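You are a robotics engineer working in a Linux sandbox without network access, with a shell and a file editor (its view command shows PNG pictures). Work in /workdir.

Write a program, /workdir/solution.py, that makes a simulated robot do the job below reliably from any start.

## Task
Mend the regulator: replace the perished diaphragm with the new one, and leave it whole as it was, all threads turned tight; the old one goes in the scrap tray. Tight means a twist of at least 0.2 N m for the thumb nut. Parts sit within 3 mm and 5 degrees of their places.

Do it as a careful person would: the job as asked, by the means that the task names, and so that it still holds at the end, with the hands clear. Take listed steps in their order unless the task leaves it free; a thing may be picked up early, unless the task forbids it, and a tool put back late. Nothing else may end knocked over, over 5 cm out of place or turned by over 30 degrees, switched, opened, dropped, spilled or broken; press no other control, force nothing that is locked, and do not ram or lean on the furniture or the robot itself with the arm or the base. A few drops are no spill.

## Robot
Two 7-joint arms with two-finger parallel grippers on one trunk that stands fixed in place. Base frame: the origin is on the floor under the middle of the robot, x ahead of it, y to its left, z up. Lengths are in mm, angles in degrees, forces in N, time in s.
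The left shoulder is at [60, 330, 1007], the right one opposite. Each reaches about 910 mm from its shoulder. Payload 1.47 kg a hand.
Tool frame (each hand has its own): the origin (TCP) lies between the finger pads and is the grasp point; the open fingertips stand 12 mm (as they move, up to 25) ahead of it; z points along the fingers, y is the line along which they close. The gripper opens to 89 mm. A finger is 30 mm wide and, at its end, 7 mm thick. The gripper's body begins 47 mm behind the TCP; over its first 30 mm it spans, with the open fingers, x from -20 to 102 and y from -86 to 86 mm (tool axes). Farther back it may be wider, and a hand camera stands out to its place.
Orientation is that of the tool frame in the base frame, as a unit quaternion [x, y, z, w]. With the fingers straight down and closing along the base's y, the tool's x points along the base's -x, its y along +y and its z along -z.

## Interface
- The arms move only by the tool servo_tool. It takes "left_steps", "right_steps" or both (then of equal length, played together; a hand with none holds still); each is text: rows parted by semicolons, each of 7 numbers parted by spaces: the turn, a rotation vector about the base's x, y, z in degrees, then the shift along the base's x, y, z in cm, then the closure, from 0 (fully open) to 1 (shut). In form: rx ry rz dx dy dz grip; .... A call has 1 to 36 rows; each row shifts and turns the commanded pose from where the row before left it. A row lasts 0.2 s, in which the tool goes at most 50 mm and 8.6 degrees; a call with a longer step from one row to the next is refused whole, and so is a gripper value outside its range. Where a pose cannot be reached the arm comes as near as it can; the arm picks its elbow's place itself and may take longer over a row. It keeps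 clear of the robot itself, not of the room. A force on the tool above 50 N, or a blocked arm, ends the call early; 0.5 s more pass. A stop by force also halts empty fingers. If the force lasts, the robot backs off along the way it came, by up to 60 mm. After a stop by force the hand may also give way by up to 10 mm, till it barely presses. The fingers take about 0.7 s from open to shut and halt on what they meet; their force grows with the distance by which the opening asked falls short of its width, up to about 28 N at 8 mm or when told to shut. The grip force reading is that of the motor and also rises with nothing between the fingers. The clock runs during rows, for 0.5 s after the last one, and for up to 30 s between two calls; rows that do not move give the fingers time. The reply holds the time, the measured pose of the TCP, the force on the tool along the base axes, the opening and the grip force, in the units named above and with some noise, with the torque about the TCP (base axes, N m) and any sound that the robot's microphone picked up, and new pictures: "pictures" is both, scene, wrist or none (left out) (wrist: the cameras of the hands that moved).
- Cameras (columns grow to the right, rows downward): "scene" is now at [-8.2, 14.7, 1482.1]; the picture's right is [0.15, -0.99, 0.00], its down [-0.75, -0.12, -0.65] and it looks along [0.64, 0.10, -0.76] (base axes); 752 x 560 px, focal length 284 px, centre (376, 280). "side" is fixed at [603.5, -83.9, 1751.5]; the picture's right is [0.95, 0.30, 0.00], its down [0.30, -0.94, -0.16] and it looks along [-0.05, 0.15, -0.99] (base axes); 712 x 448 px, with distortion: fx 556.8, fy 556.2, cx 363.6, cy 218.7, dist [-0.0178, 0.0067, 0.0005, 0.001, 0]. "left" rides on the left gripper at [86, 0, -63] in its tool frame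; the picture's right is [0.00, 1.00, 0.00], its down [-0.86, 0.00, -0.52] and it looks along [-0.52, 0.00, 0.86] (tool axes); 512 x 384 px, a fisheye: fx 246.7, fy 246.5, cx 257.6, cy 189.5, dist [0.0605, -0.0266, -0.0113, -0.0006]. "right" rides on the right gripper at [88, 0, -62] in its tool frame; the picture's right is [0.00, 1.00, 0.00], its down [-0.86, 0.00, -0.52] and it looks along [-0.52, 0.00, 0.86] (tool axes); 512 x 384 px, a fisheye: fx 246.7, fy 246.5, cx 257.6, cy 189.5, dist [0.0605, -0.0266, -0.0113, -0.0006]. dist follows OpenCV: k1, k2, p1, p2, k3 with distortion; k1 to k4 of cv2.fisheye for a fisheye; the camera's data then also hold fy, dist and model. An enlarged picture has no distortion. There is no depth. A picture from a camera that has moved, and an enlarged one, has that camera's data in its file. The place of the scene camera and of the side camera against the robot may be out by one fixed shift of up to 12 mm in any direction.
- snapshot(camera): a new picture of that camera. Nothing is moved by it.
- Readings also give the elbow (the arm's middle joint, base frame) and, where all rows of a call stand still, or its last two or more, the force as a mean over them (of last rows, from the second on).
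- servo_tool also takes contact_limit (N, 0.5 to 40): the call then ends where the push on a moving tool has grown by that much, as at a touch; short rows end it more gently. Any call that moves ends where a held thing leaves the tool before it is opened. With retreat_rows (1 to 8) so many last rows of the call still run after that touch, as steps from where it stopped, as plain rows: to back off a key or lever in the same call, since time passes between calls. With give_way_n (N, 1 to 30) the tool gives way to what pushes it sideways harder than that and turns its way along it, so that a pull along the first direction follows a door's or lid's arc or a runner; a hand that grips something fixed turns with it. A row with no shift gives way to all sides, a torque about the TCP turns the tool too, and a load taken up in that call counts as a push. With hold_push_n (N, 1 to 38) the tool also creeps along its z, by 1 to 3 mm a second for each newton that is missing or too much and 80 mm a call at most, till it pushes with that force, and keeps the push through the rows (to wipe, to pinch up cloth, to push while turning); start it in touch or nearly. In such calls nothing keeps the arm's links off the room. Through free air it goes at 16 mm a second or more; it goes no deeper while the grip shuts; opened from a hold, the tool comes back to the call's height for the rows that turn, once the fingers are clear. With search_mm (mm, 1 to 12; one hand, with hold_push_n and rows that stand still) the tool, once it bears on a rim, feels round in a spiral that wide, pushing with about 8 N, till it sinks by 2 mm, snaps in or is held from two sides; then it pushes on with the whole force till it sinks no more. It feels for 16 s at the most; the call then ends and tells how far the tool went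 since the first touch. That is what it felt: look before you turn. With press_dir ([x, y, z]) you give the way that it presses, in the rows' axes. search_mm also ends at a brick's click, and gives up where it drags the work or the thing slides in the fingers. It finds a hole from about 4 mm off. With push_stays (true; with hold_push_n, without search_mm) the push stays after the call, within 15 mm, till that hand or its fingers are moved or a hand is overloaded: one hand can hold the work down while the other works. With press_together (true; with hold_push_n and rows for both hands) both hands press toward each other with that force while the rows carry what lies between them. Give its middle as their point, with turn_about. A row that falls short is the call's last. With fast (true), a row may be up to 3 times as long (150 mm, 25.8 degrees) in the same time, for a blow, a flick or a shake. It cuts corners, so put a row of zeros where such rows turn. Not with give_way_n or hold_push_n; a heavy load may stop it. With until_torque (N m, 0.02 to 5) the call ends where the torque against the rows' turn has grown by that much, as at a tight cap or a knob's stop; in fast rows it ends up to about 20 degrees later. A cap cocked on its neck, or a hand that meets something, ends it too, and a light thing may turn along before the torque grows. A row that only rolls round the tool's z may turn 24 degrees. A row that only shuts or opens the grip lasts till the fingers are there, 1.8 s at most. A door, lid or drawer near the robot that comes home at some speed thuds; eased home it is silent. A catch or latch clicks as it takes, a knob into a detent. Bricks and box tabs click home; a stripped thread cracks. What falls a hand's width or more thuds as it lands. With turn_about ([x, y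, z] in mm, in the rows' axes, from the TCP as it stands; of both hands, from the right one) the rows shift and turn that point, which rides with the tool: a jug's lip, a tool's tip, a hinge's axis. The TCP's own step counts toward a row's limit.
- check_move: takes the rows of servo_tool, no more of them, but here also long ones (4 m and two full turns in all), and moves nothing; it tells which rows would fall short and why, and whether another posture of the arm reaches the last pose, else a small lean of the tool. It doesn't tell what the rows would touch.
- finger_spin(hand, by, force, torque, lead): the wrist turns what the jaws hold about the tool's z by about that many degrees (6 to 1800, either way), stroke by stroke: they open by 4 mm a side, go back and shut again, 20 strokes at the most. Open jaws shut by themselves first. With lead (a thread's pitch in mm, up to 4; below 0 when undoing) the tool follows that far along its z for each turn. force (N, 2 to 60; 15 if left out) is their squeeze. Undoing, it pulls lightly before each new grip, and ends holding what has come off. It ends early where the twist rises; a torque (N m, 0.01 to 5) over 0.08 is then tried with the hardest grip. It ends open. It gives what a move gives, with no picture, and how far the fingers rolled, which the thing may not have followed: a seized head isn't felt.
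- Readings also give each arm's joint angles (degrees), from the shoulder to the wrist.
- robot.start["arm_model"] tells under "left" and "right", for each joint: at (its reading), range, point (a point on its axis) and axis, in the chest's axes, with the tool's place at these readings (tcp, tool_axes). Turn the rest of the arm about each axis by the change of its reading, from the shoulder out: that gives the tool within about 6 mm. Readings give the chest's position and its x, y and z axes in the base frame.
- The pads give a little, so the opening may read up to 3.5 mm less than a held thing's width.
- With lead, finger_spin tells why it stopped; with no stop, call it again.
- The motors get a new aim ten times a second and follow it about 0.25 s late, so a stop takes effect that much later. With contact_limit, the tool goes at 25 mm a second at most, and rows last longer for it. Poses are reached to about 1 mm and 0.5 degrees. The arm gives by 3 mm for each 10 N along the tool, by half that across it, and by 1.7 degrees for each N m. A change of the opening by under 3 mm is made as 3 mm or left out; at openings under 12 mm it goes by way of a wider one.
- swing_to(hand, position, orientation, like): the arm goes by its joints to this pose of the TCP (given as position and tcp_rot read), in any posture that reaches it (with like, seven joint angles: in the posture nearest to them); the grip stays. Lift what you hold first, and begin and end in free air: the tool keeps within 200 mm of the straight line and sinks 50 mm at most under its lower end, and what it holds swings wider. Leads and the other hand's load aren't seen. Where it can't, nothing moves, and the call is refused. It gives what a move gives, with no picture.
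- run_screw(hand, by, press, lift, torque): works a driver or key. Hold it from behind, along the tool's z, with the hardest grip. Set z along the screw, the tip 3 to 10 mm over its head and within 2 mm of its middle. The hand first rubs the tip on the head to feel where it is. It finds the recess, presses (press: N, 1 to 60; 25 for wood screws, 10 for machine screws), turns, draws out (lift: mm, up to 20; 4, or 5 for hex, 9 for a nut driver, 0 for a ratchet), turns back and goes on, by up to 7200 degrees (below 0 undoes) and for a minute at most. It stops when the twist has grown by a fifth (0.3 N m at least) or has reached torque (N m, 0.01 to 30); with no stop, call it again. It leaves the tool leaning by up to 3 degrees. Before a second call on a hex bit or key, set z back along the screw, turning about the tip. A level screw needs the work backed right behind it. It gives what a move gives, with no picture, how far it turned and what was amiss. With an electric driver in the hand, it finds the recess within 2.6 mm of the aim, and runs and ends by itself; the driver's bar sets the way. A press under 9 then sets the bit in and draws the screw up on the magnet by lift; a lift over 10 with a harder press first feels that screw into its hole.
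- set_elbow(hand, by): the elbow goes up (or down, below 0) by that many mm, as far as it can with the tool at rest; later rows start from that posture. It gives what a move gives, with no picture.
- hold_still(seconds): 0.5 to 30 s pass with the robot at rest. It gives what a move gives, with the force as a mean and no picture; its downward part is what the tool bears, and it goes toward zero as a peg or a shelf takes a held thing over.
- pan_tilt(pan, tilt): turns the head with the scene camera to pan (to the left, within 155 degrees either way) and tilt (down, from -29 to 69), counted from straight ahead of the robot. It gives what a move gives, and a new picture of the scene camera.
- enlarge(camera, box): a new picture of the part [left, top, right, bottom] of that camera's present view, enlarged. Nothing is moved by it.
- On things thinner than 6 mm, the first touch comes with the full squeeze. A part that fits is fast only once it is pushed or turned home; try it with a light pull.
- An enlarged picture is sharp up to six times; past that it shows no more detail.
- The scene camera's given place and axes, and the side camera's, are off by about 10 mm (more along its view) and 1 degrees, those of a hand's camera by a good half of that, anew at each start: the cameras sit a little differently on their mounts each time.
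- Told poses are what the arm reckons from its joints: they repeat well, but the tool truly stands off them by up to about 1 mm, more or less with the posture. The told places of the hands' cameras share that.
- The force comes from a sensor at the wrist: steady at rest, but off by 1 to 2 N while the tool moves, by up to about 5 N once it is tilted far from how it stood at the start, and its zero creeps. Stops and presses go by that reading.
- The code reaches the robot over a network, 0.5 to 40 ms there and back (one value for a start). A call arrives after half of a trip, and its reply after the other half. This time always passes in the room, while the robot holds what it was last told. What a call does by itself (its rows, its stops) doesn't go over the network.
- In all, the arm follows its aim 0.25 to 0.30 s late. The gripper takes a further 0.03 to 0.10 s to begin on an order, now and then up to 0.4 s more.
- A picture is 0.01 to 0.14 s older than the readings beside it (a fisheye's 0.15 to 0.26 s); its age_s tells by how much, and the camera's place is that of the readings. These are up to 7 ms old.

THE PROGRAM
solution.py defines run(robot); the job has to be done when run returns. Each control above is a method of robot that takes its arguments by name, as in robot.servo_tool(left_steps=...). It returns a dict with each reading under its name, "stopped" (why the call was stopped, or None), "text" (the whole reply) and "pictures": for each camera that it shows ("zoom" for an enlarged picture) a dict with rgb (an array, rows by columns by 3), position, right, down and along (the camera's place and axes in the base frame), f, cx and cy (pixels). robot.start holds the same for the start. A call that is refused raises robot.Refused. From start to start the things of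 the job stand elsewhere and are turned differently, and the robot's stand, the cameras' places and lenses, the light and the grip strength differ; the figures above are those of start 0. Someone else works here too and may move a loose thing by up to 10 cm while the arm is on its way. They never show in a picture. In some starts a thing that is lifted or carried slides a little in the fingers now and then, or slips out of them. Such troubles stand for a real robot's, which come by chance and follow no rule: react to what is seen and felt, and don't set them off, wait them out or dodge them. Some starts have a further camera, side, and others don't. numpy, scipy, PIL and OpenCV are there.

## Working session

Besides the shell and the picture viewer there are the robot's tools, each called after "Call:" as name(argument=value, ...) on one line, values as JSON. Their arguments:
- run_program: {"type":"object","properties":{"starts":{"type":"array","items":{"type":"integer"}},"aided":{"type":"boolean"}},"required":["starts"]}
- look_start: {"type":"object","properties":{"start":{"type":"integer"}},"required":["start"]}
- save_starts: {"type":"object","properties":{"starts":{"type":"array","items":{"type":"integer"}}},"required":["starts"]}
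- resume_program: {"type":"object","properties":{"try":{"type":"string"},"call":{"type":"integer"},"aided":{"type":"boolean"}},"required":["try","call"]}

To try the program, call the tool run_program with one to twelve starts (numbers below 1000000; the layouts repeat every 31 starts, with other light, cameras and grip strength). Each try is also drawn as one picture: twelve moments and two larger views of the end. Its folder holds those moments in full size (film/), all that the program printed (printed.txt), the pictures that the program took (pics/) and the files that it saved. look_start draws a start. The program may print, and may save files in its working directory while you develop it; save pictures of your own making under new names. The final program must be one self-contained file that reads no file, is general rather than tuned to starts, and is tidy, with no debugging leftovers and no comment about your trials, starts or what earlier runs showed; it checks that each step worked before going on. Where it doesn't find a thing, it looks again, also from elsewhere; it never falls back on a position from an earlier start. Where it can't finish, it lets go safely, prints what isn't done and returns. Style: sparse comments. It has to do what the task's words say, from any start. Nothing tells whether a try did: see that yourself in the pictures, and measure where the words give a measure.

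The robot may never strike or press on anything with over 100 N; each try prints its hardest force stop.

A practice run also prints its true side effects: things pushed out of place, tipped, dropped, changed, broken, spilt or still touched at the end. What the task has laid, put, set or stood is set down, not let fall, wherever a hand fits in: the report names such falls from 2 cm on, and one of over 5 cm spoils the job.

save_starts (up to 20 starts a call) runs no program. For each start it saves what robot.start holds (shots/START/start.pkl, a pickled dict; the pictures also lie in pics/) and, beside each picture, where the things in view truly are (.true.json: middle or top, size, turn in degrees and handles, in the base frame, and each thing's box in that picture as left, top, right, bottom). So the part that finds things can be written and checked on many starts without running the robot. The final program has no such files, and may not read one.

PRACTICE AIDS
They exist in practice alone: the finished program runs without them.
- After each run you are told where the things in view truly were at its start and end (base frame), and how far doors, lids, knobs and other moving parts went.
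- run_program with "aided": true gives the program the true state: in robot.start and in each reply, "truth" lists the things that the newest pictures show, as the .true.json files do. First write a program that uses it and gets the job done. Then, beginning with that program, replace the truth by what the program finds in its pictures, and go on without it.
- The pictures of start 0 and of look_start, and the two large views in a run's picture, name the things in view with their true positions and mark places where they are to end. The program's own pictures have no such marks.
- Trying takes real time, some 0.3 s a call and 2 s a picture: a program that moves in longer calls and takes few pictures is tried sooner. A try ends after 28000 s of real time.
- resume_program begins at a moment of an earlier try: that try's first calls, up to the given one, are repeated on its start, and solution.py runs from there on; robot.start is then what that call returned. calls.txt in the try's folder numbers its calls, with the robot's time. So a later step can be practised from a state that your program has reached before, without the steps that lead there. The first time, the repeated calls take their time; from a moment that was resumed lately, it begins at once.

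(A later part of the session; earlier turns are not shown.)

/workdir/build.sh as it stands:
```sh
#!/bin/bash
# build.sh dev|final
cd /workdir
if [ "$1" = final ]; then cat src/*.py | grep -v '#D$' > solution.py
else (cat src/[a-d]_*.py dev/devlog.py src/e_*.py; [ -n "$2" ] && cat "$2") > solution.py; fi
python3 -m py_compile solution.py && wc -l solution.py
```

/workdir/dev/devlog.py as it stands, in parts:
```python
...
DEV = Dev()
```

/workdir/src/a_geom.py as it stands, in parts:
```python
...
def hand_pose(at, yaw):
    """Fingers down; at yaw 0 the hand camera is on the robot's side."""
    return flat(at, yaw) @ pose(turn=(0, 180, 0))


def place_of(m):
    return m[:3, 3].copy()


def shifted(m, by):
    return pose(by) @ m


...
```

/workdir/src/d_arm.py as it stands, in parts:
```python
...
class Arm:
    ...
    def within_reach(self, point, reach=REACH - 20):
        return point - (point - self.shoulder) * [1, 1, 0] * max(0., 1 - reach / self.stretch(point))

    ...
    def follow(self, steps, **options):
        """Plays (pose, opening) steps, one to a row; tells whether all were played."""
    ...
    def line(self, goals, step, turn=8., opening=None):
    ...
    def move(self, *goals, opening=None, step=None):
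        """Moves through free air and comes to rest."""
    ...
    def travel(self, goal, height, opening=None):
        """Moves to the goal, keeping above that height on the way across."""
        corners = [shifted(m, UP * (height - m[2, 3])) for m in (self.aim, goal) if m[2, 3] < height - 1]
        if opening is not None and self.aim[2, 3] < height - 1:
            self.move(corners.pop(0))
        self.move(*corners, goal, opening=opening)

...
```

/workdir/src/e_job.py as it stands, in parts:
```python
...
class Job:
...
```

```bash
cd /workdir && ls runs/014_start0 && for s in 0 6; do echo "--- $s"; grep -v 'reply: stopped' runs/014_start$s/log.txt | cut -c1-200; done; echo --- 1; tail -22 runs/014_start1/log.txt | cut -c1-250; cat runs/014_start2/calls.txt; cat runs/014_start2/log.txt | cut -c1-250
```

```text
calls.txt
film
film.png
log.txt
pics
printed.txt
solution.py
--- 0
    0 == finding the regulator
    1     reply: left hand out of reach, approached as far as the arm can: row 1
    4     reply: right hand out of reach, approached as far as the arm can: row 1
   11   regulator right [658.5 -19.3 788.6] y90.1 t0.0 0.75
   14   regulator right [654.2 -16.4 787.5] y90.1 t0.0 0.78
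   17   regulator right [651.7 -17.8 787.3] y90.1 t0.0 0.77
   22   regulator right [658.9 -19.7 786.6] y90.1 t0.0 0.78
   25   regulator right [657.3 -17.6 787.1] y90.2 t0.0 0.8
   31 calibrated right [654.7 -20.9 799.7] y90.6 t0.0 0.66 5 [-3.2  9.  -8.9]
   37   regulator left [650.5 -30.9 809.8] y89.7 t0.0 0.82
   41   regulator left [645.4 -26.2 809.3] y89.8 t0.0 0.79
   44   regulator left [643.9 -20.6 809.2] y89.8 t0.0 0.65
   49   regulator left [657.5 -30.9 808.6] y89.7 t0.0 0.82
   52   regulator left [651.6 -30.9 808.7] y89.8 t0.0 0.77
   52 calibrated left [654.2 -21.3 799.7] y90.4 t0.0 0.74 5 [-2.9  3.6 13. ]
   56 == taking off the first nut
   61   see thumb nut [654.   23.5 805.9] y90.6 t0.0 1.0 1.0
   64   in hand thumb nut [ 0.33  0.59 29.19] tilt [-0.3  0. ] yaw -0.1 1.0
   64 home thumb nut [653.9  23.3 806.9] y90.6 t0.0
  170 free after 25 [653.4  23.9 851.7] y135.4 t0.1 24.8
  179 set down thumb nut [549.7  -0.9 767.7] y45.6 t0.0 True 2.7
  182 == taking off the second nut
  190   see thumb nut [655.1 -66.8 805.5] y90.6 t0.0 1.0 1.0
  192   in hand thumb nut [ 1.07  0.   29.36] tilt [-0.5 -0.1] yaw 0.2 1.0
  192 home thumb nut [655.3 -65.7 806.4] y90.6 t0.0
  297 free after 25 [655.  -66.8 850.5] y-44.4 t0.2 24.8
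  306 set down thumb nut [ 714.7 -190.9  767.7] y-89.4 t0.0 True 0.8
  308 == taking off the cover
  316   see cover [655.5 -20.7 801.4] y90.7 t0.0 0.82 1.0
  320   in hand cover [-0.43 -1.19 35.82] tilt [ 0.4 -0.1] yaw 0.2 0.76
  320 home cover [654.8 -21.2 798.7] y90.7 t0.0
  330 set down cover [554.7 -95.9 775.2] y-89.7 t0.2 True 0.1
  333 == scrapping the old diaphragm
  340   see old diaphragm [653.9 -21.6 794.8] y90.6 t0.0 0.91 0.95
  344   in hand old diaphragm [-0.26  0.13 33.29] tilt [0.2 0. ] yaw 0.2 0.8
  344 home old diaphragm [654.  -21.6 794.9] y90.6 t0.0
  350 tray [655.7 250.6 739.7] y176.2 t0.0
  357 set down old diaphragm [655.7 250.6 777.7] y90.6 t0.0 True -0.5
  359   see old diaphragm [654.8 250.5 743.5] y90.8 t0.0 0.87 0.96
  359 == fitting the new diaphragm
  366   see new diaphragm [ 608.  -198.2  739.8] y65.9 t0.0 0.9 1.0
  368   see new diaphragm [ 608.5 -198.1  739.6] y65.9 t0.0 0.9 0.88
  378   in hand new diaphragm [ 0.19  0.79 35.13] tilt [-1.8 -0. ] yaw -24.6 0.56
  382 lower new diaphragm [-0.   0.7 -1.2]
  385   see new diaphragm [654.5 -20.3 794.6] y90.6 t0.0 0.92 0.88
  385 == fitting the cover
  388   see cover [555.8 -94.7 739.9] y90.1 t0.0 0.91 1.0
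  391   see cover [556.1 -94.6 740. ] y90.1 t0.0 0.82 1.0
  401   in hand cover [ 2.000e-02 -2.500e-01  3.585e+01] tilt [0.3 0.1] yaw -45.6 0.86
  406 lower cover [ 0.3 -0.5  0.8]
  409   see cover [654.7 -21.6 799.6] y91.0 t0.0 0.71 1.0
  409 == fitting the first nut
  411   see thumb nut [ 5.487e+02 -1.000e-01  7.403e+02] y0.5 t0.0 0.81 1.0
  418   see thumb nut [548.4   0.  739.1] y0.5 t0.0 0.91 1.0
  427   in hand thumb nut [ 0.2   1.43 28.41] tilt [-0.3  0.2] yaw -45.1 1.0
  431 lower thumb nut [-0.3 -0.8  6.9]
  545 run down after 24 [654.5  24.  835. ] y112.8 t0.0 -0.12 stopped in row 10 (left hand): the torque grew by the amount asked; the commanded pose is now the measured one
  549 tight 0.33 [654.7  24.1 834.6] y103.3 t0.2 -0.06 stopped in row 9 (left hand): the torque grew by the amount asked; the commanded pose is now the measured one
  553   see thumb nut [654.1  23.7 806. ] y90.6 t0.0 1.0 1.0
  553 == fitting the second nut
  559   see thumb nut [ 715.5 -188.2  740.5] y45.6 t0.0 0.8 1.0
  561   see thumb nut [ 715.3 -191.2  737.9] y45.6 t0.0 1.0 1.0
  570   in hand thumb nut [-0.12  0.21 28.93] tilt [-0.9  0.1] yaw -44.9 1.0
  574 lower thumb nut [-0.6  0.1  6.6]
  689 run down after 24 [655.8 -66.  834.5] y-65.9 t0.3 -0.1 stopped in row 10 (right hand): the torque grew by the amount asked; the commanded pose is now the measured one
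  693 tight 0.33 [654.9 -65.9 834.7] y-76.4 t0.2 -0.1 stopped in row 9 (right hand): the torque grew by the amount asked; the commanded pose is now the measured one
  697   see thumb nut [655.1 -66.4 805.4] y90.6 t0.0 1.0 1.0
  701 end; max left elbow y 429.9
--- 6
    0 == finding the regulator
    1     reply: left hand out of reach, approached as far as the arm can: row 1
    4     reply: right hand out of reach, approached as far as the arm can: row 1
   10   regulator left [654.4  20.8 808.5] y89.7 t0.0 0.77
   14   regulator left [649.6  24.3 807.1] y90.1 t0.0 0.77
   17   regulator left [647.8  28.6 807.1] y90.1 t0.0 0.75
   22   regulator left [659.2  22.3 807.1] y89.8 t0.0 0.8
   25   regulator left [655.   21.3 806.8] y89.9 t0.0 0.72
   32 calibrated left [655.7  28.9 800.1] y89.4 t0.0 0.72 5 [0.1 1.4 9.6]
   38   regulator right [658.3  30.5 806.8] y90.1 t0.0 0.74
   42   regulator right [657.7  32.  806.5] y90.0 t0.0 0.76
   44   regulator right [656.2  32.4 806.4] y90.0 t0.0 0.68
   50   regulator right [657.4  28.5 806.3] y90.1 t0.0 0.77
   53   regulator right [657.2  29.5 806. ] y90.0 t0.0 0.72
   53 calibrated right [655.5  30.1 800.1] y90.4 t0.0 0.65 5 [-0.5 -3.8  5.3]
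   57 == taking off the first nut
   62   see thumb nut [656.1  74.8 805.8] y89.4 t0.0 1.0 1.0
   65   in hand thumb nut [ 0.04  0.55 29.62] tilt [-0.3  0.1] yaw -0.1 1.0
   65 home thumb nut [655.8  73.9 806.7] y89.4 t0.0
  173 free after 25 [656.2  74.6 852.2] y134.4 t0.2 24.8
  176 TROUBLE the thumb nut slipped out of the fingers
  178   see thumb nut [592.3 165.6 846.2] y53.2 t0.1 0.09 0.0
  180   see thumb nut [717.1 189.5 743.2] y-160.1 t0.0 0.81 1.0
  188   see thumb nut [717.2 192.6 739.2] y-160.1 t0.0 1.0 1.0
  200 set down thumb nut [670.7 198.9 768.1] y104.4 t0.0 True 3.2
  202 == taking off the second nut
  210   see thumb nut [656.  -14.  806.5] y89.4 t0.0 0.99 1.0
  213   in hand thumb nut [-0.09 -0.11 29.11] tilt [-0.4 -0. ] yaw 0.1 1.0
  213 home thumb nut [655.9 -13.9 807.2] y89.4 t0.0
  325 free after 25 [655.9 -14.3 851.9] y134.2 t0.1 24.8
  334 set down thumb nut [ 555.7 -101.1  768.1] y89.4 t0.0 True 1.6
  336 == taking off the cover
  344   see cover [657.6  29.2 801.6] y89.3 t0.0 0.83 1.0
  347   in hand cover [-1.13  0.92 35.57] tilt [0.5 0.4] yaw 0.2 0.79
  347 home cover [656.6  30.2 799.6] y89.4 t0.0
  358 set down cover [555.7 133.9 775.6] y89.3 t0.2 True -0.2
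  361 == scrapping the old diaphragm
  368   see old diaphragm [656.   29.3 794.8] y89.4 t0.0 0.89 0.96
  371   in hand old diaphragm [-0.11 -0.16 34.5 ] tilt [0.5 0.1] yaw 0.1 0.86
  371 home old diaphragm [656.2  29.3 794.7] y89.4 t0.0
  378 tray [655.5 299.9 740.1] y176.2 t0.0
  384 set down old diaphragm [655.5 299.9 778.1] y89.4 t0.0 True 0.3
  387   see old diaphragm [656.9 299.5 743.6] y89.6 t0.0 0.87 0.96
  387 == fitting the new diaphragm
  394   see new diaphragm [533.3  19.9 740.7] y89.5 t0.0 0.92 1.0
  396   see new diaphragm [533.3  20.3 739.8] y89.5 t0.0 0.87 0.86
  405   in hand new diaphragm [ 1.23 -1.11 34.48] tilt [0.3 0. ] yaw 0.4 0.33
  405 TROUBLE the new diaphragm sits askew in the fingers
--- 1
  195   in hand thumb nut [ 0.46 -0.57 29.97] tilt [-1.1 -0.2] yaw 0.1 1.0
  195 home thumb nut [704.9  37.  806.2] y89.2 t0.0
  251     reply: stopped in row 3 (left hand): the force on the tool changed by as much as was asked; the commanded pose now lies on the row's line, as far along as the tool got
  301 free after 25 [704.7  37.5 852.2] y134.2 t0.1 25.0
  311     reply: stopped in row 10 (left hand): the force on the tool changed by as much as was asked; the commanded pose now lies on the row's line, as far along as the tool got
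  311 set down thumb nut [608.8  34.6 768. ] y29.2 t0.0 True 4.7
  313 == taking off the cover
  320   see cover [706.1  80.9 800.2] y89.2 t0.0 0.89 1.0
  324   in hand cover [-0.34  0.37 35.62] tilt [ 0.3 -0.4] yaw -0.2 0.76
  324 home cover [705.9  80.9 799.7] y89.1 t0.0
  335     reply: stopped in row 11 (left hand): the force on the tool changed by as much as was asked; the commanded pose now lies on the row's line, as far along as the tool got
  335 set down cover [608.8 199.6 775.5] y89.2 t0.2 True 0.2
  338 == scrapping the old diaphragm
  346   see old diaphragm [704.9  80.2 794.4] y89.2 t0.0 0.91 0.95
  349   in hand old diaphragm [ 0.41  0.3  33.94] tilt [-0.3 -0.1] yaw 0.1 0.8
  349 home old diaphragm [704.7  80.  795.3] y89.2 t0.0
  360     reply: stopped in row 12 (left hand): the force on the tool changed by as much as was asked; the commanded pose now lies on the row's line, as far along as the tool got
  360 set down old diaphragm [628.8 -20.4 774. ] y29.2 t0.0 True 0.4
  369   see old diaphragm [626.3 -22.7 739.9] y29.5 t0.0 0.91 0.99
  375   see old diaphragm [627.9 -20.6 739.7] y29.5 t0.0 0.91 0.96
  385 tray [699.7  87.9 740. ] y84.6 t0.0
  388 TROUBLE the left arm fell short of its goal
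1 1.9 s servo_tool
2 2.8 s set_elbow
3 3.7 s servo_tool
4 4.5 s set_elbow
5 6.3 s servo_tool
    0 == finding the regulator
    2     reply: the left forearm leant on something, up to 12 N | stopped in row 7 (left hand): the arm was blocked; the commanded pose is now the measured one
    2 TROUBLE the left arm was stopped: stopped in row 7 (left hand): the arm was blocked; the commanded pose is now the measured one
    3     reply: left hand out of reach, approached as far as the arm can: row 1
    4     reply: the left forearm leant on something, up to 21 N | stopped in row 2 (left hand): the arm was blocked (forearm on something outside); the commanded pose is now the measured one
    4 TROUBLE the left arm was stopped: stopped in row 2 (left hand): the arm was blocked (forearm on something outside); the commanded pose is now the measured one
    4     reply: left hand out of reach, approached as far as the arm can: row 1 | the left forearm leant on something, up to 15 N
    6     reply: the left forearm leant on something, up to 26 N | stopped in row 3 (left hand): the arm was blocked; the commanded pose is now the measured one
```

```bash
cd /workdir && grep -n -B6 -A3 '^ *[0-9]* 17[3-8]\.' runs/014_start6/calls.txt | sed -n 1,14p; ls runs/014_start6/pics | grep png | tr '\n' ' '; cat > dev/e11.py <<'E'
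def run(robot):
    job = Job(robot); a = job.arms[0]
    C = np.array([t for t in robot.start['truth'] if t['name'] == 'regulator cover'][0]['centre'])
    def say(tag): print(tag, place_of(a.at).round(), 'elbow', a.elbow, np.round(DEV.r['left_joint angles']), a.stopped)
    home = a.at
    for yaw, dy, z in ((85, 0, 900), (10, 0, 900), (125, 0, 900), (85, 320, 900), (85, 270, 790), (45, 270, 900)):
        p = a.within_reach(np.array([C[0], C[1] + dy, z]))
        a.travel(hand_pose(p, yaw), 900); say('work %d %d' % (yaw, dy))
    a.travel(hand_pose((540, C[1] + 200, 800), 90), 900); say('strip')
    a.travel(home, 900); say('home')
    for k in range(9):
        if not a.follow(a.line([shifted(a.aim, (0, 30, 0))], 10)): say('out'); break
    else: say('out')
    a.move(shifted(a.aim, (0, -100, 0)))
E
./build.sh dev dev/e11.py
```

```text
62-62 150.2 s servo_tool
63-63 154.3 s servo_tool
64-64 158.4 s servo_tool
65-65 162.9 s servo_tool
66-66 167.6 s servo_tool
67-67 171.9 s servo_tool
68:68 173.0 s servo_tool
69:69 175.0 s servo_tool
70:70 176.5 s servo_tool
71:71 178.1 s servo_tool
72:72 178.1 s enlarge
73:73 178.3 s snapshot
74-74 180.1 s servo_tool
75-75 180.1 s enlarge
000_left.png 000_right.png 000_scene.png 000_side.png 006_scene.png 007_zoom.png 009_zoom.png 012_zoom.png 014_zoom.png 017_zoom.png 019_zoom.png 028_zoom.png 030_zoom.png 033_zoom.png 036_zoom.png 038_zoom.png 041_scene.png 042_zoom.png 043_scene.png 044_zoom.png 046_zoom.png 050_zoom.png 095_zoom.png 096_left.png 098_zoom.png 100_scene.png 101_zoom.png 103_zoom.png 115_scene.png 116_zoom.png 118_zoom.png 121_zoom.png 165_scene.png 166_zoom.png 168_zoom.png 171_zoom.png 181_scene.png 182_zoom.png 184_zoom.png 187_zoom.png 191_left.png 198_zoom.png 200_scene.png 201_zoom.png 203_zoom.png 205_zoom.png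 211_zoom.png 1058 solution.py
```

Call:
run_program(starts=[2,13], aided=true)

```text
start 2: the program ran to its end; ended at 32 s after 14 calls; force stops 0; side effects: none; picture: runs/015_start2/film.png
truly, at the start (base frame, mm): new diaphragm middle [744.0, -109.0, 751.0], turned -40.0 degrees; regulator cover middle [655.0, -120.0, 814.0], turned -90.0 degrees; thumb nut middle [655.0, -76.0, 816.0], turned -90.0 degrees; thumb nut middle [655.0, -164.0, 816.0], turned -90.0 degrees; scrap top [655.0, 150.0, 744.0], turned -90.0 degrees; scrap tray middle [655.0, 150.0, 754.0], turned -90.0 degrees
truly, at the end (base frame, mm): new diaphragm middle [744.0, -109.0, 751.0], turned -40.0 degrees; regulator cover middle [655.0, -120.0, 814.0], turned -90.0 degrees; thumb nut middle [655.0, -76.0, 816.0], turned -90.0 degrees; thumb nut middle [655.0, -164.0, 816.0], turned -90.0 degrees; scrap top [655.0, 150.0, 744.0], turned -90.0 degrees; scrap tray middle [655.0, 150.0, 754.0], turned -90.0 degrees
work 85 0 [615. -90. 900.] elbow [266.9, 157.0, 1132.1] [ 42.  55. -12.  46.  10.  80. -62.] None
work 10 0 [615. -90. 900.] elbow [272.0, 165.1, 1135.0] [  38.   54.   -3.   46.    2.   79. -134.] None
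work 125 0 [615. -90. 900.] elbow [263.2, 152.0, 1131.9] [ 44.  55. -17.  46.  14.  80. -23.] None
work 85 320 [655. 200. 900.] elbow [241.9, 255.9, 1231.1] [ 27.  32. -19.  87.  11.  64. -89.] None
work 85 270 [655. 150. 790.] elbow [271.0, 226.2, 1189.6] [ 30.  42. -17.  88.  14.  52. -87.] None
work 45 270 [655. 150. 900.] elbow [249.1, 252.1, 1222.7] [  26.   33.  -12.   83.    7.   65. -122.] None
strip [540.  80. 800.] elbow [203.1, 222.0, 1244.8] [ 42.  27. -15. 111.  10.  43. -69.] None
home [ 435.  157. 1047.] elbow [53.9, 349.9, 1303.9] [  40.  -13.  -13.  117.   -3.   76. -152.] None
NOTE t=29 the left forearm leant on something, up to 23 N
out [ 436.  288. 1045.] elbow [19.0, 372.1, 1299.0] [  29.  -20.  -19.  123.   -7.   77. -167.] stopped in row 3 (left hand): the arm was blocked (forearm on something outside); the commanded pose is now the measured one

start 13: the program ran to its end; ended at 30 s after 12 calls; force stops 0; side effects: none; picture: runs/015_start13/film.png
truly, at the start (base frame, mm): new diaphragm middle [641.0, -281.0, 751.0], turned -6.0 degrees; regulator cover middle [655.0, -70.0, 814.0], turned -90.0 degrees; thumb nut middle [655.0, -26.0, 816.0], turned -90.0 degrees; thumb nut middle [655.0, -114.0, 816.0], turned -90.0 degrees; scrap top [655.0, 200.0, 744.0], turned -90.0 degrees
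truly, at the end (base frame, mm): new diaphragm middle [641.0, -281.0, 751.0], turned -6.0 degrees; regulator cover middle [655.0, -70.0, 814.0], turned -90.0 degrees; thumb nut middle [655.0, -26.0, 816.0], turned -90.0 degrees; thumb nut middle [655.0, -114.0, 816.0], turned -90.0 degrees; scrap top [655.0, 200.0, 744.0], turned -90.0 degrees
work 85 0 [638. -58. 901.] elbow [269.9, 157.0, 1128.1] [ 44.  57. -25.  45.  21.  81. -68.] None
work 10 0 [638. -58. 901.] elbow [275.9, 168.7, 1133.1] [  39.   55.  -12.   46.   10.   80. -140.] None
work 125 0 [638. -58. 901.] elbow [266.9, 151.0, 1123.8] [ 46.  58. -31.  45.  26.  82. -30.] None
work 85 320 [655. 250. 900.] elbow [238.0, 249.1, 1230.9] [ 33.  32. -32.  89.  18.  64. -98.] None
work 85 270 [655. 200. 790.] elbow [265.0, 217.1, 1191.0] [ 35.  43. -28.  91.  24.  52. -97.] None
work 45 270 [655. 200. 900.] elbow [239.9, 247.0, 1229.0] [  31.   32.  -24.   87.   14.   64. -131.] None
strip [540. 130. 801.] elbow [189.1, 219.9, 1251.9] [ 48.  25. -27. 116.  17.  42. -79.] None
home [ 363.  148. 1107.] elbow [40.9, 420.0, 1290.0] [  64.  -27.  -25.  117.  -11.   88. -138.] None
NOTE t=26 the left forearm leant on something, up to 10 N
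out [ 362.  214. 1104.] elbow [11.9, 441.0, 1279.2] [  56.  -33.  -24.  121.  -14.   90. -145.] stopped in row 3 (left hand): the arm was blocked (forearm on something outside); the commanded pose is now the measured one
```

```bash
cd /workdir && cat build.sh && wc -l src/*.py dev/*.py && cat src/a_geom.py src/b_shapes.py
```

```text
#!/bin/bash
# build.sh dev|final
cd /workdir
if [ "$1" = final ]; then cat src/*.py | grep -v '#D$' > solution.py
else (cat src/[a-d]_*.py dev/devlog.py src/e_*.py; [ -n "$2" ] && cat "$2") > solution.py; fi
python3 -m py_compile solution.py && wc -l solution.py
   88 src/a_geom.py
  106 src/b_shapes.py
  210 src/c_vision.py
  128 src/d_arm.py
  487 src/e_job.py
  102 dev/base.py
   26 dev/cam.py
   25 dev/devlog.py
   22 dev/e1.py
   23 dev/e10.py
   14 dev/e11.py
   17 dev/e2.py
   20 dev/e3.py
   33 dev/e4.py
   38 dev/e5.py
   71 dev/e6.py
   45 dev/e7.py
   22 dev/e8.py
   17 dev/e9.py
    9 dev/lay.py
   16 dev/mont.py
   11 dev/o1.py
   34 dev/o2.py
   32 dev/o3.py
   12 dev/o4.py
   17 dev/o5.py
   16 dev/o6.py
   34 dev/o7.py
   29 dev/o8.py
   23 dev/off.py
   16 dev/tools_sheet.py
 1743 total
"""Replaces the diaphragm of the water regulator."""
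import math
from functools import cached_property

import cv2
import numpy as np
from scipy.optimize import least_squares
from scipy.spatial.transform import Rotation

UP = np.array([0., 0., 1.])


class Trouble(Exception):
    """A step did not go as it should."""


# Poses are 4 x 4 matrices in mm; angles are in degrees.

def pose(at=(0, 0, 0), turn=(0, 0, 0)):
    m = np.eye(4)
    m[:3, :3] = Rotation.from_rotvec(np.array(turn, float), degrees=True).as_matrix()
    m[:3, 3] = at
    return m


def flat(at, yaw=0.):
    return pose(at, (0, 0, yaw))


def hand_pose(at, yaw):
    """Fingers down; at yaw 0 the hand camera is on the robot's side."""
    return flat(at, yaw) @ pose(turn=(0, 180, 0))


def place_of(m):
    return m[:3, 3].copy()


def shifted(m, by):
    return pose(by) @ m


def turned(m, turn, about=None):
    about = place_of(m) if about is None else np.asarray(about)
    return pose(about, turn) @ pose(-about) @ m


def apply(m, points):
    return np.asarray(points, float) @ m[:3, :3].T + m[:3, 3]


def inverse(m):
    return np.linalg.inv(m)


def turn_between(a, b):
    return Rotation.from_matrix(b[:3, :3] @ a[:3, :3].T).as_rotvec(degrees=True)


def wrap(angle, period=360):
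    return (angle + period / 2) % period - period / 2


def yaw_of(m):
    return math.degrees(math.atan2(m[1, 0], m[0, 0]))


def hand_yaw(m):
    return math.degrees(math.atan2(-m[0, 1], m[1, 1]))


def tilt_of(m):
    return math.degrees(math.acos(np.clip(m[2, 2], -1, 1)))


def heading(yaw):
    return np.array([math.cos(math.radians(yaw)), math.sin(math.radians(yaw)), 0.])


def apart(a, b):
    return float(np.linalg.norm(np.asarray(a)[:2] - np.asarray(b)[:2]))



def leaning(m):
    """The least turn that brings the vertical onto the pose's z axis."""
    axis = np.cross(UP, m[:3, 2])
    return axis / (np.linalg.norm(axis) + 1e-9) * tilt_of(m)

class Shape:
    """Convex prisms that hide what is behind them, and the rims that show as edges."""

    def __init__(self):
        self.points, self.tangents, self.solids = np.zeros((0, 3)), np.zeros((0, 3)), []

    def _rims(self, points, tangents, heights):
        for z in heights:
            self.points = np.vstack([self.points, np.c_[points, np.full(len(points), z)]])
            self.tangents = np.vstack([self.tangents, np.c_[tangents, np.zeros(len(points))]])

    def _solid(self, normals, offsets, low, high):
        planes = np.c_[normals, np.zeros(len(normals)), offsets]
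        self.solids.append(np.vstack([planes, [0, 0, 1, high], [0, 0, -1, -low]]))

    def ring(self, radius, *heights, x=0.):
        a = np.linspace(0, 2 * np.pi, int(24 + 2 * radius), endpoint=False)
        out = np.c_[np.cos(a), np.sin(a)]
        self._rims(out * radius + [x, 0], out[:, ::-1] * [-1, 1], heights)
        return self

    def cylinder(self, radius, low, high, x=0.):
        a = np.linspace(0, 2 * np.pi, 24, endpoint=False)
        self._solid(np.c_[np.cos(a), np.sin(a)], radius + x * np.cos(a), low, high)
        return self

    def outline(self, corners, *heights, skip=4.):
        corners = np.array(corners, float)
        for a, b in zip(corners, np.roll(corners, -1, 0)):
            length = np.linalg.norm(b - a)
            steps = np.linspace(skip, length - skip, int(length / 2.5))[:, None]
            along = (b - a) / length
            self._rims(a + steps * along, np.tile(along, (len(steps), 1)), heights)
        return self

    def prism(self, corners, low, high):
        corners = np.array(corners, float)
        normals = (np.roll(corners, -1, 0) - corners)[:, ::-1] * [1, -1]
        normals /= np.linalg.norm(normals, axis=1)[:, None]
        self._solid(normals, (normals * corners).sum(1), low, high)
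        return self

    def add(self, other, at):
        self.points = np.vstack([self.points, apply(at, other.points)])
        self.tangents = np.vstack([self.tangents, other.tangents @ at[:3, :3].T])
        for planes in other.solids:
            normals = planes[:, :3] @ at[:3, :3].T
            self.solids.append(np.c_[normals, planes[:, 3] + normals @ at[:3, 3]])
        return self

    def hides(self, eye, points):
        hidden = np.zeros(len(points), bool)
        for planes in self.solids:
            inside = planes[:, 3] - 0.25 - points @ planes[:, :3].T
            rate = (eye - points) @ planes[:, :3].T + 1e-9
            t = inside / rate
            enter = np.where(rate < 0, t, 0).max(1)
            leave = np.where(rate > 0, t, 1).min(1)
            hidden |= enter < leave
        return hidden


def box(x0, x1, y0, y1):
    return [(x1, y0), (x1, y1), (x0, y1), (x0, y0)]



STUD_X = 44.
FLANGE = 8.
REGULATOR_HEIGHT = 60.
OCTAGON = [(57, -11.3), (57, 11.3), (16.2, 32), (-16.2, 32), (-57, 11.3), (-57, -11.3), (-16.2, -32), (16.2, -32)]
NUT = Shape().ring(12.5, 16).ring(3.1, 16).cylinder(13, 6, 16).cylinder(8, 0, 6)
COVER = (Shape().outline(OCTAGON, 0, FLANGE).prism(OCTAGON, 0, FLANGE)
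         .ring(3.5, FLANGE, x=STUD_X).ring(3.5, FLANGE, x=-STUD_X)
         .ring(17, 24).cylinder(17, FLANGE, 24).ring(14, 28).cylinder(14, 24, 28))
DIAPHRAGM = (Shape().ring(25.5, 4.5).ring(22, 5).cylinder(25.5, 0, 2)
             .ring(10.1, 6).cylinder(10, 0, 6).ring(6.2, 22).cylinder(6, 0, 22))
BODY = Shape().ring(31.9, 0).ring(27.1, 0).ring(2.1, 17.8, x=STUD_X).ring(2.1, 17.8, x=-STUD_X)
WHOLE = Shape().add(COVER, pose()).add(NUT, pose((STUD_X, 0, FLANGE))).add(NUT, pose((-STUD_X, 0, FLANGE)))


def tip_ahead(width):
    return float(np.interp(width, [0, 12, 26, 40, 60, 89], [24.2, 25, 24.9, 24, 20.9, 12]))


def hand_boxes(width):
    """The hand as boxes (x0, x1, y0, y1, z0, z1) in the tool frame."""
    tip, half = tip_ahead(width), width / 2
    boxes = [(-30, 30, -55, 55, -150, -38), (60, 104, -18, 18, -120, -47)]
    for thick, z0, z1 in ((8, tip - 14, tip), (15, tip - 34, tip - 14), (32, tip - 48, tip - 34), (52, -65, tip - 48)):
        boxes += [(-16, 16, half - 0.7, half + thick, z0, z1), (-16, 16, -half - thick, 0.7 - half, z0, z1)]
    return boxes


def hand_shape(width):
    shape = Shape()
    for x0, x1, y0, y1, z0, z1 in hand_boxes(width)[2:]:
        shape.prism(box(x0, x1, y0, y1), z0, z1 + 1)
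    return shape


def hand_points(width):
    return np.array([(x, y, z1) for x0, x1, y0, y1, _, z1 in hand_boxes(width)
                     for x in np.linspace(x0, x1, 2 + int((x1 - x0) / 15))
                     for y in np.linspace(y0, y1, 2 + int((y1 - y0) / 15))])
```

```bash
cd /workdir && cat src/c_vision.py src/d_arm.py
```

```text
# Colours as log(red / green), log(blue / green), once the bench's paint is brought to its own.
TINTS = {'bench': (-0.09, -0.25), 'grey': (0.01, -0.05), 'dun': (0.09, -0.17), 'wood': (0.26, -0.42),
         'brass': (0.21, -0.8), 'blue': (-0.33, 0.38), 'red': (0.9, -0.22)}


class View:
    """A picture and its camera; mount corrects the camera's told place."""

    def __init__(self, picture, mount=None):
        self.picture = picture
        self.rgb = picture['rgb']
        self.told = np.eye(4)
        self.told[:3] = np.array([picture[k] for k in ('right', 'down', 'along', 'position')]).T
        self.mount = np.eye(4) if mount is None else mount
        self.blockers = Shape()

    @property
    def camera(self):
        return self.told @ self.mount

    @property
    def eye(self):
        return place_of(self.camera)

    @cached_property
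    def lab(self):
        return cv2.GaussianBlur(cv2.cvtColor(self.rgb.astype(np.float32) / 255, cv2.COLOR_RGB2Lab), (0, 0), 1.0)

    @cached_property
    def tints(self):
        """For each pixel, 1 in the layer of the nearest tint."""
        level = np.log(cv2.GaussianBlur(self.rgb.astype(np.float32), (0, 0), 1.0) + 8)
        ratio = level[..., [0, 2]] - level[..., [1]]
        green = -ratio.mean(2)
        paint = (green > 0.11) & (green < 0.28) & (ratio[..., 0] < 0) & (ratio[..., 1] > -0.45)
        if paint.mean() > 0.02:
            ratio += TINTS['bench'] - np.median(ratio[paint], 0)
        nearest = np.linalg.norm(ratio[:, :, None] - list(TINTS.values()), axis=3).argmin(2)
        return {name: (nearest == i).astype(np.float32) for i, name in enumerate(TINTS)}

    def tinted(self, points, **weights):
        pixels = self.pixels(points)
        layer = sum(weight * self.tints[name] for name, weight in weights.items())
        hidden = self.blockers.hides(self.eye, points.reshape(-1, 3)).reshape(points.shape[:-1])
        return sample(layer, pixels) * (self.shows(pixels) & ~hidden)

    def pixels(self, points, camera=None):
        camera = self.camera if camera is None else camera
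        x, y, z = np.moveaxis((np.asarray(points, float) - camera[:3, 3]) @ camera[:3, :3], -1, 0)
        p = self.picture
        if p.get('model') == 'fisheye':
            r = np.hypot(x, y) + 1e-9
            angle = np.minimum(np.arctan2(r, z), 1.4)
            scale = angle * np.polyval([*p['dist'][::-1], 1], angle ** 2) / r
        else:
            scale = 1 / np.maximum(z, 1e-3)
        return np.stack([p['f'] * x * scale + p['cx'] - 0.5,
                         p.get('fy', p['f']) * y * scale + p['cy'] - 0.5], -1)

    def shows(self, pixels, margin=2):
        size = np.array(self.rgb.shape[1::-1])
        return ((pixels > margin) & (pixels < size - 1 - margin)).all(-1)

    def pixels_per_mm(self, point):
        return self.picture['f'] / np.linalg.norm(point - self.eye)

    def edges(self, shape, at):
        """The shape's visible edge points, their pixels and their normals in the picture."""
        points = apply(at, shape.points)
        pixels = self.pixels(points)
        along = self.pixels(apply(at, shape.points + 0.1 * shape.tangents)) - pixels
        normals = along[:, ::-1] * [1, -1] / (np.linalg.norm(along, axis=1)[:, None] + 1e-9)
        seen = self.shows(pixels) & ~self.blockers.hides(self.eye, points)
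        seen &= ~shape.hides(apply(inverse(at), self.eye), shape.points)
        return shape.points[seen], pixels[seen], normals[seen]

    def nearest_edges(self, pixels, normals, window):
        """Offset and contrast of the strongest colour step along each normal."""
        steps = np.arange(-math.ceil(window) - 2, math.ceil(window) + 2.1, 0.5)
        profile = sample(self.lab, pixels[:, None] + normals[:, None] * steps[:, None])
        slope = np.linalg.norm(profile[:, 4:] - profile[:, :-4], axis=2) / 2
        steps = steps[2:-2]
        peak = np.zeros_like(slope)
        peak[:, 1:-1] = slope[:, 1:-1] * ((slope[:, 1:-1] >= slope[:, :-2]) & (slope[:, 1:-1] >= slope[:, 2:]))
        best = np.clip((peak * np.exp(-0.5 * (steps / window) ** 2)).argmax(1), 1, len(steps) - 2)
        rows = np.arange(len(best))
        a, b, c = (slope[rows, best + k] for k in (-1, 0, 1))
        fine = np.clip(0.5 * (a - c) / np.minimum(a - 2 * b + c, -1e-6), -1, 1)
        return steps[best] + 0.5 * fine, peak[rows, best]


def sample(image, pixels):
    return cv2.remap(image, pixels.astype(np.float32), None, cv2.INTER_LINEAR, borderMode=cv2.BORDER_REPLICATE)


def nudged(m, change, axes):
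    """m shifted and turned about its own origin by six numbers given along axes."""
    return shifted(turned(m, axes @ change[3:]), axes @ change[:3])


def fit(shape, start, views, freedom, windows=(2.5, 1.2, 0.7), axes=np.eye(3), mount_freedom=(0,) * 6):
    """Fits a shape's pose, and perhaps the camera mount, to the edges in the views.

    freedom tells how far each of the six numbers may be off. Returns the pose and the
    share of the visible edge points that lie on an edge of the pictures.
    """
    spread = np.array([*freedom, *mount_freedom], float)
    free = spread > 0
    mount = views[0].mount

    def unpack(x):
        change = np.zeros(12)
        change[free] = x * spread[free]
        return nudged(start, change[:6], axes), mount @ pose(change[6:9], change[9:])

    def misses(x):
        at, new_mount = unpack(x)
        return np.concatenate([((view.pixels(apply(at, points), view.told @ new_mount) - goals) * normals).sum(1)
                               for view, points, goals, normals in matches])

    x, at, support = np.zeros(free.sum()), start, 0.
    for window in windows:
        matches, contrast = [], []
        for view in views:
            points, pixels, normals = view.edges(shape, at)
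            if len(points) < 20:
                return start, 0.
            scale = view.pixels_per_mm(place_of(at))
            offsets, strength = view.nearest_edges(pixels, normals, max(window * scale, 2.))
            matches.append((view, points, pixels + normals * offsets[:, None], normals / scale))
            contrast.append(strength)
        contrast = np.concatenate(contrast)
        weight = np.clip((contrast - 0.5) / 2.5, 0, 1)
        for _ in range(3):
            trust = weight / np.sqrt(1 + (misses(x) / (0.25 * window)) ** 2) / 0.5
            x = least_squares(lambda x: np.r_[misses(x) * trust, x], x, method='lm', max_nfev=60).x
        at, new_mount = unpack(x)
        for view in views:
            view.mount = new_mount
        support = float(np.mean((np.abs(misses(x)) < 0.5) & (contrast > 1.2)))
    return at, support


def scan(shape, guesses, view, radius, step=1.):
    """Slides each guess about horizontally; returns the pose that lies best on edges."""
    scale = view.pixels_per_mm(place_of(guesses[0]))
    blur = max(0.5 * step * scale, 0.6)
    smooth = cv2.GaussianBlur(view.lab, (0, 0), blur)
    gy, gx = np.gradient(smooth, axis=(0, 1))
    tensor = np.dstack([(gx * gx).sum(2), (gx * gy).sum(2), (gy * gy).sum(2)]) * (1 + blur ** 2)
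    line = np.arange(-radius, radius + step / 2, step)
    shifts = np.array([(x, y, 0) for x in line for y in line if math.hypot(x, y) <= radius + step])
    best, best_score = guesses[0], -1.
    for guess in guesses:
        points, _, n = view.edges(shape, guess)
        if len(points) < 20:
            continue
        pixels = view.pixels(apply(guess, points) + shifts[:, None])
        xx, xy, yy = np.moveaxis(sample(tensor, pixels), -1, 0)
        across = xx * n[:, 0] ** 2 + 2 * xy * n[:, 0] * n[:, 1] + yy * n[:, 1] ** 2
        score = (across ** 2 / (xx + yy + 1e-6) / (xx + yy + 20) * view.shows(pixels)).mean(1)
        if score.max() > best_score:
            best, best_score = shifted(guess, shifts[score.argmax()]), score.max()
    return best



def grid(centre, half, cell):
    line = np.arange(-half, half + cell / 2, cell)
    return centre + np.stack(np.meshgrid(line, line, [0], indexing='ij'), -1)[:, :, 0]


def disc_mean(values, inner, outer):
    line = np.arange(-int(outer), int(outer) + 1)
    radius = np.hypot(line, line[:, None])
    kernel = ((radius >= inner) & (radius <= outer)).astype(np.float32)
    return cv2.filter2D(values, -1, kernel / kernel.sum(), borderType=cv2.BORDER_CONSTANT)


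def sightings(view, part, centre, half):
    """Rough poses of the part, at the height of centre, by its colour; the likeliest comes first."""
    points = grid(centre + UP * part.waist, half + 2 * part.radius, part.radius / 10)
    own = view.tinted(points, **part.tints)
    around = view.tinted(points, bench=1, **{k: 0.5 for k in ('wood', 'blue') if k not in part.tints})
    score = disc_mean(own, 0, 9) * disc_mean(around, 13, 18) * (1 - disc_mean(own, 13, 18))
    found = []
    while score.max() > 0.03 and len(found) < 4:
        distance = np.linalg.norm(points - points[np.unravel_index(score.argmax(), score.shape)], axis=2)
        cells = points[(distance < 1.2 * part.radius) & (own > 0.5)]
        score[distance < 2.1 * part.radius] = 0
        if len(cells) > 5:
            x, y = np.linalg.eigh(np.cov(cells[:, :2].T))[1][:, 1]
            found.append(flat(cells.mean(0) - UP * part.waist, math.degrees(math.atan2(y, x))))
    return found


def locate(view, shape, guess, freedom, radius=9, depths=(0,), yaws=(0,), axes=np.eye(3)):
    """Searches round the guess, also along the line of sight, and fits the best match."""
    ray = place_of(guess) - view.eye
    guesses = [turned(shifted(guess, ray / ray[2] * depth), UP * yaw) for depth in depths for yaw in yaws]
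    return fit(shape, scan(shape, guesses, view, radius), [view], freedom, axes=axes)


def colour_share(view, part, at):
    """How much of the part's visible face has the part's colour."""
    a = np.linspace(0, 2 * np.pi, 36, endpoint=False)
    radius = min(0.65 * part.radius, 24)
    points = apply(at, np.c_[radius * np.cos(a), radius * np.sin(a), np.full(len(a), part.waist)])[None]
    return view.tinted(points, **part.tints).sum() / max(view.tinted(points, **dict.fromkeys(TINTS, 1)).sum(), 1)


FULL_WIDTH = 89.
REACH = 716.


class Arm:
    """Tracks one arm's commanded pose (aim) and measured pose (at)."""

    def __init__(self, robot, side):
        self.robot, self.side = robot, side
        self.sign = 1 if side == 'left' else -1
        self.shoulder = np.array([60., 330. * self.sign, 1007.])
        self.read(robot.start)
        self.aim, self.opening = self.at, self.width
        self.lens = robot.start['pictures'][side]
        self.camera_in_tool = inverse(self.at) @ View(self.lens).told
        self.mount = np.eye(4)
        self.seat = None
        self.held = self.in_hand = None

    def read(self, reply):
        self.at = np.eye(4)
        self.at[:3, :3] = Rotation.from_quat(reply[f'{self.side}_tcp_rot']).as_matrix()
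        self.at[:3, 3] = reply[f'{self.side}_position']
        self.width = reply[f'{self.side}_width']
        self.elbow = reply[f'{self.side}_elbow']
        self.torque = reply[f'{self.side}_wrist_torque'][2]
        self.stopped = reply['stopped']
        DEV.read(self, reply)  #D

    def stretch(self, *points):
        return max(apart(point, self.shoulder) for point in points)

    def within_reach(self, point, reach=REACH - 20):
        return point - (point - self.shoulder) * [1, 1, 0] * max(0., 1 - reach / self.stretch(point))

    def yaw_along(self, yaw):
        """Of the two hand yaws along that line, the one that suits the wrist."""
        return 85 * self.sign + wrap(yaw - 85 * self.sign, 180)

    def follow(self, steps, **options):
        """Plays (pose, opening) steps, one to a row; tells whether all were played."""
        for first in range(0, len(steps), 36):
            rows = []
            for goal, opening in steps[first:first + 36]:
                rows.append([*turn_between(self.aim, goal), *(place_of(goal) - place_of(self.aim)) / 10,
                             np.clip(1 - opening / FULL_WIDTH, 0, 1)])
                self.aim, self.opening = goal, opening
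            text = '; '.join(' '.join(f'{v:.4f}' for v in row) for row in rows)
            self.read(self.robot.servo_tool(**{f'{self.side}_steps': text}, **options))
            if self.stopped or 'hold_push_n' in options:
                self.aim = self.at
            if self.held and self.width < self.held.width - 6:
                part, self.held = self.held, None
                part.at, part.astray = self.at @ self.in_hand, True
                raise Trouble(f'the {part.name} slipped out of the fingers')
            if self.stopped:
                return False
        return True

    def line(self, goals, step, turn=8., opening=None):
        steps, start = [], self.aim
        opening = self.opening if opening is None else opening
        for goal in goals:
            shift, rotation = place_of(goal) - place_of(start), turn_between(start, goal)
            count = max(1, math.ceil(max(np.linalg.norm(shift) / step, np.linalg.norm(rotation) / turn)))
            steps += [(shifted(turned(start, rotation * k), shift * k), opening)
                      for k in np.arange(1, count + 1) / count]
            start = goal
        return steps

    def move(self, *goals, opening=None, step=None):
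        """Moves through free air and comes to rest."""
        steps = self.line(goals, step or (25 if self.held else 45), opening=opening)
        if not self.follow(steps + steps[-1:] * 2):
            raise Trouble(f'the {self.side} arm was stopped: {self.stopped}')
        miss = place_of(self.at) - place_of(self.aim)
        if np.linalg.norm(miss) > 6:
            self.aim = self.at
            raise Trouble(f'the {self.side} arm fell short of its goal')
        # Part of each miss is a lasting offset of the command: allow for it from here on.
        self.aim = shifted(turned(self.aim, 0.4 * turn_between(self.aim, self.at)), 0.4 * miss)

    def travel(self, goal, height, opening=None):
        """Moves to the goal, keeping above that height on the way across."""
        corners = [shifted(m, UP * (height - m[2, 3])) for m in (self.aim, goal) if m[2, 3] < height - 1]
        if opening is not None and self.aim[2, 3] < height - 1:
            self.move(corners.pop(0))
        self.move(*corners, goal, opening=opening)

    def feel(self, goal, limit=3., step=2.):
        """Moves slowly toward the goal; tells whether it touched something on the way."""
        steps = self.line([goal], step)
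        return not self.follow(steps + steps[-1:], contact_limit=limit)

    def jaws(self, opening):
        self.held = None
        self.follow([(self.aim, opening)])

    def stroke(self, grip_at, end, opening, turn, **options):
        """Opens, goes to grip_at, shuts and turns to end; tells whether it got there."""
        back = self.line([grip_at], 5, 22.6, opening)
        steps = [(self.aim, opening)] + back + back[-1:] + [(grip_at, 0.)]
        start, self.aim = self.aim, grip_at
        ahead = self.line([end], 5, turn, 0.)
        self.aim = start
        return self.follow(steps + ahead + ahead[-1:], **options)

    def raise_elbow(self):
        if self.sign * self.elbow[1] > abs(self.shoulder[1]) + 50:
            self.read(self.robot.set_elbow(hand=self.side, by=60))
            self.aim = self.at

    def look(self, point=None, size=None):
        """A picture from the hand: all that it sees, or a square of that size round the point."""
        if point is None:
            picture = self.robot.snapshot(camera=self.side)['pictures'][self.side]
        else:
            camera = self.at @ self.camera_in_tool @ self.mount
            half = np.clip(0.5 * size * self.lens['f'] / np.linalg.norm(point - place_of(camera)), 45, 150)
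            bounds = np.array(self.lens['rgb'].shape[1::-1])
            centre = np.clip(View(self.lens).pixels(point, camera), half, bounds - half)
            frame = [int(v) for v in (*(centre - half), *(centre + half))]
            picture = self.robot.enlarge(camera=self.side, box=frame)['pictures']['zoom']
        view = View(picture, self.mount)
        view.blockers.add(hand_shape(self.width), self.at)
        return view
```

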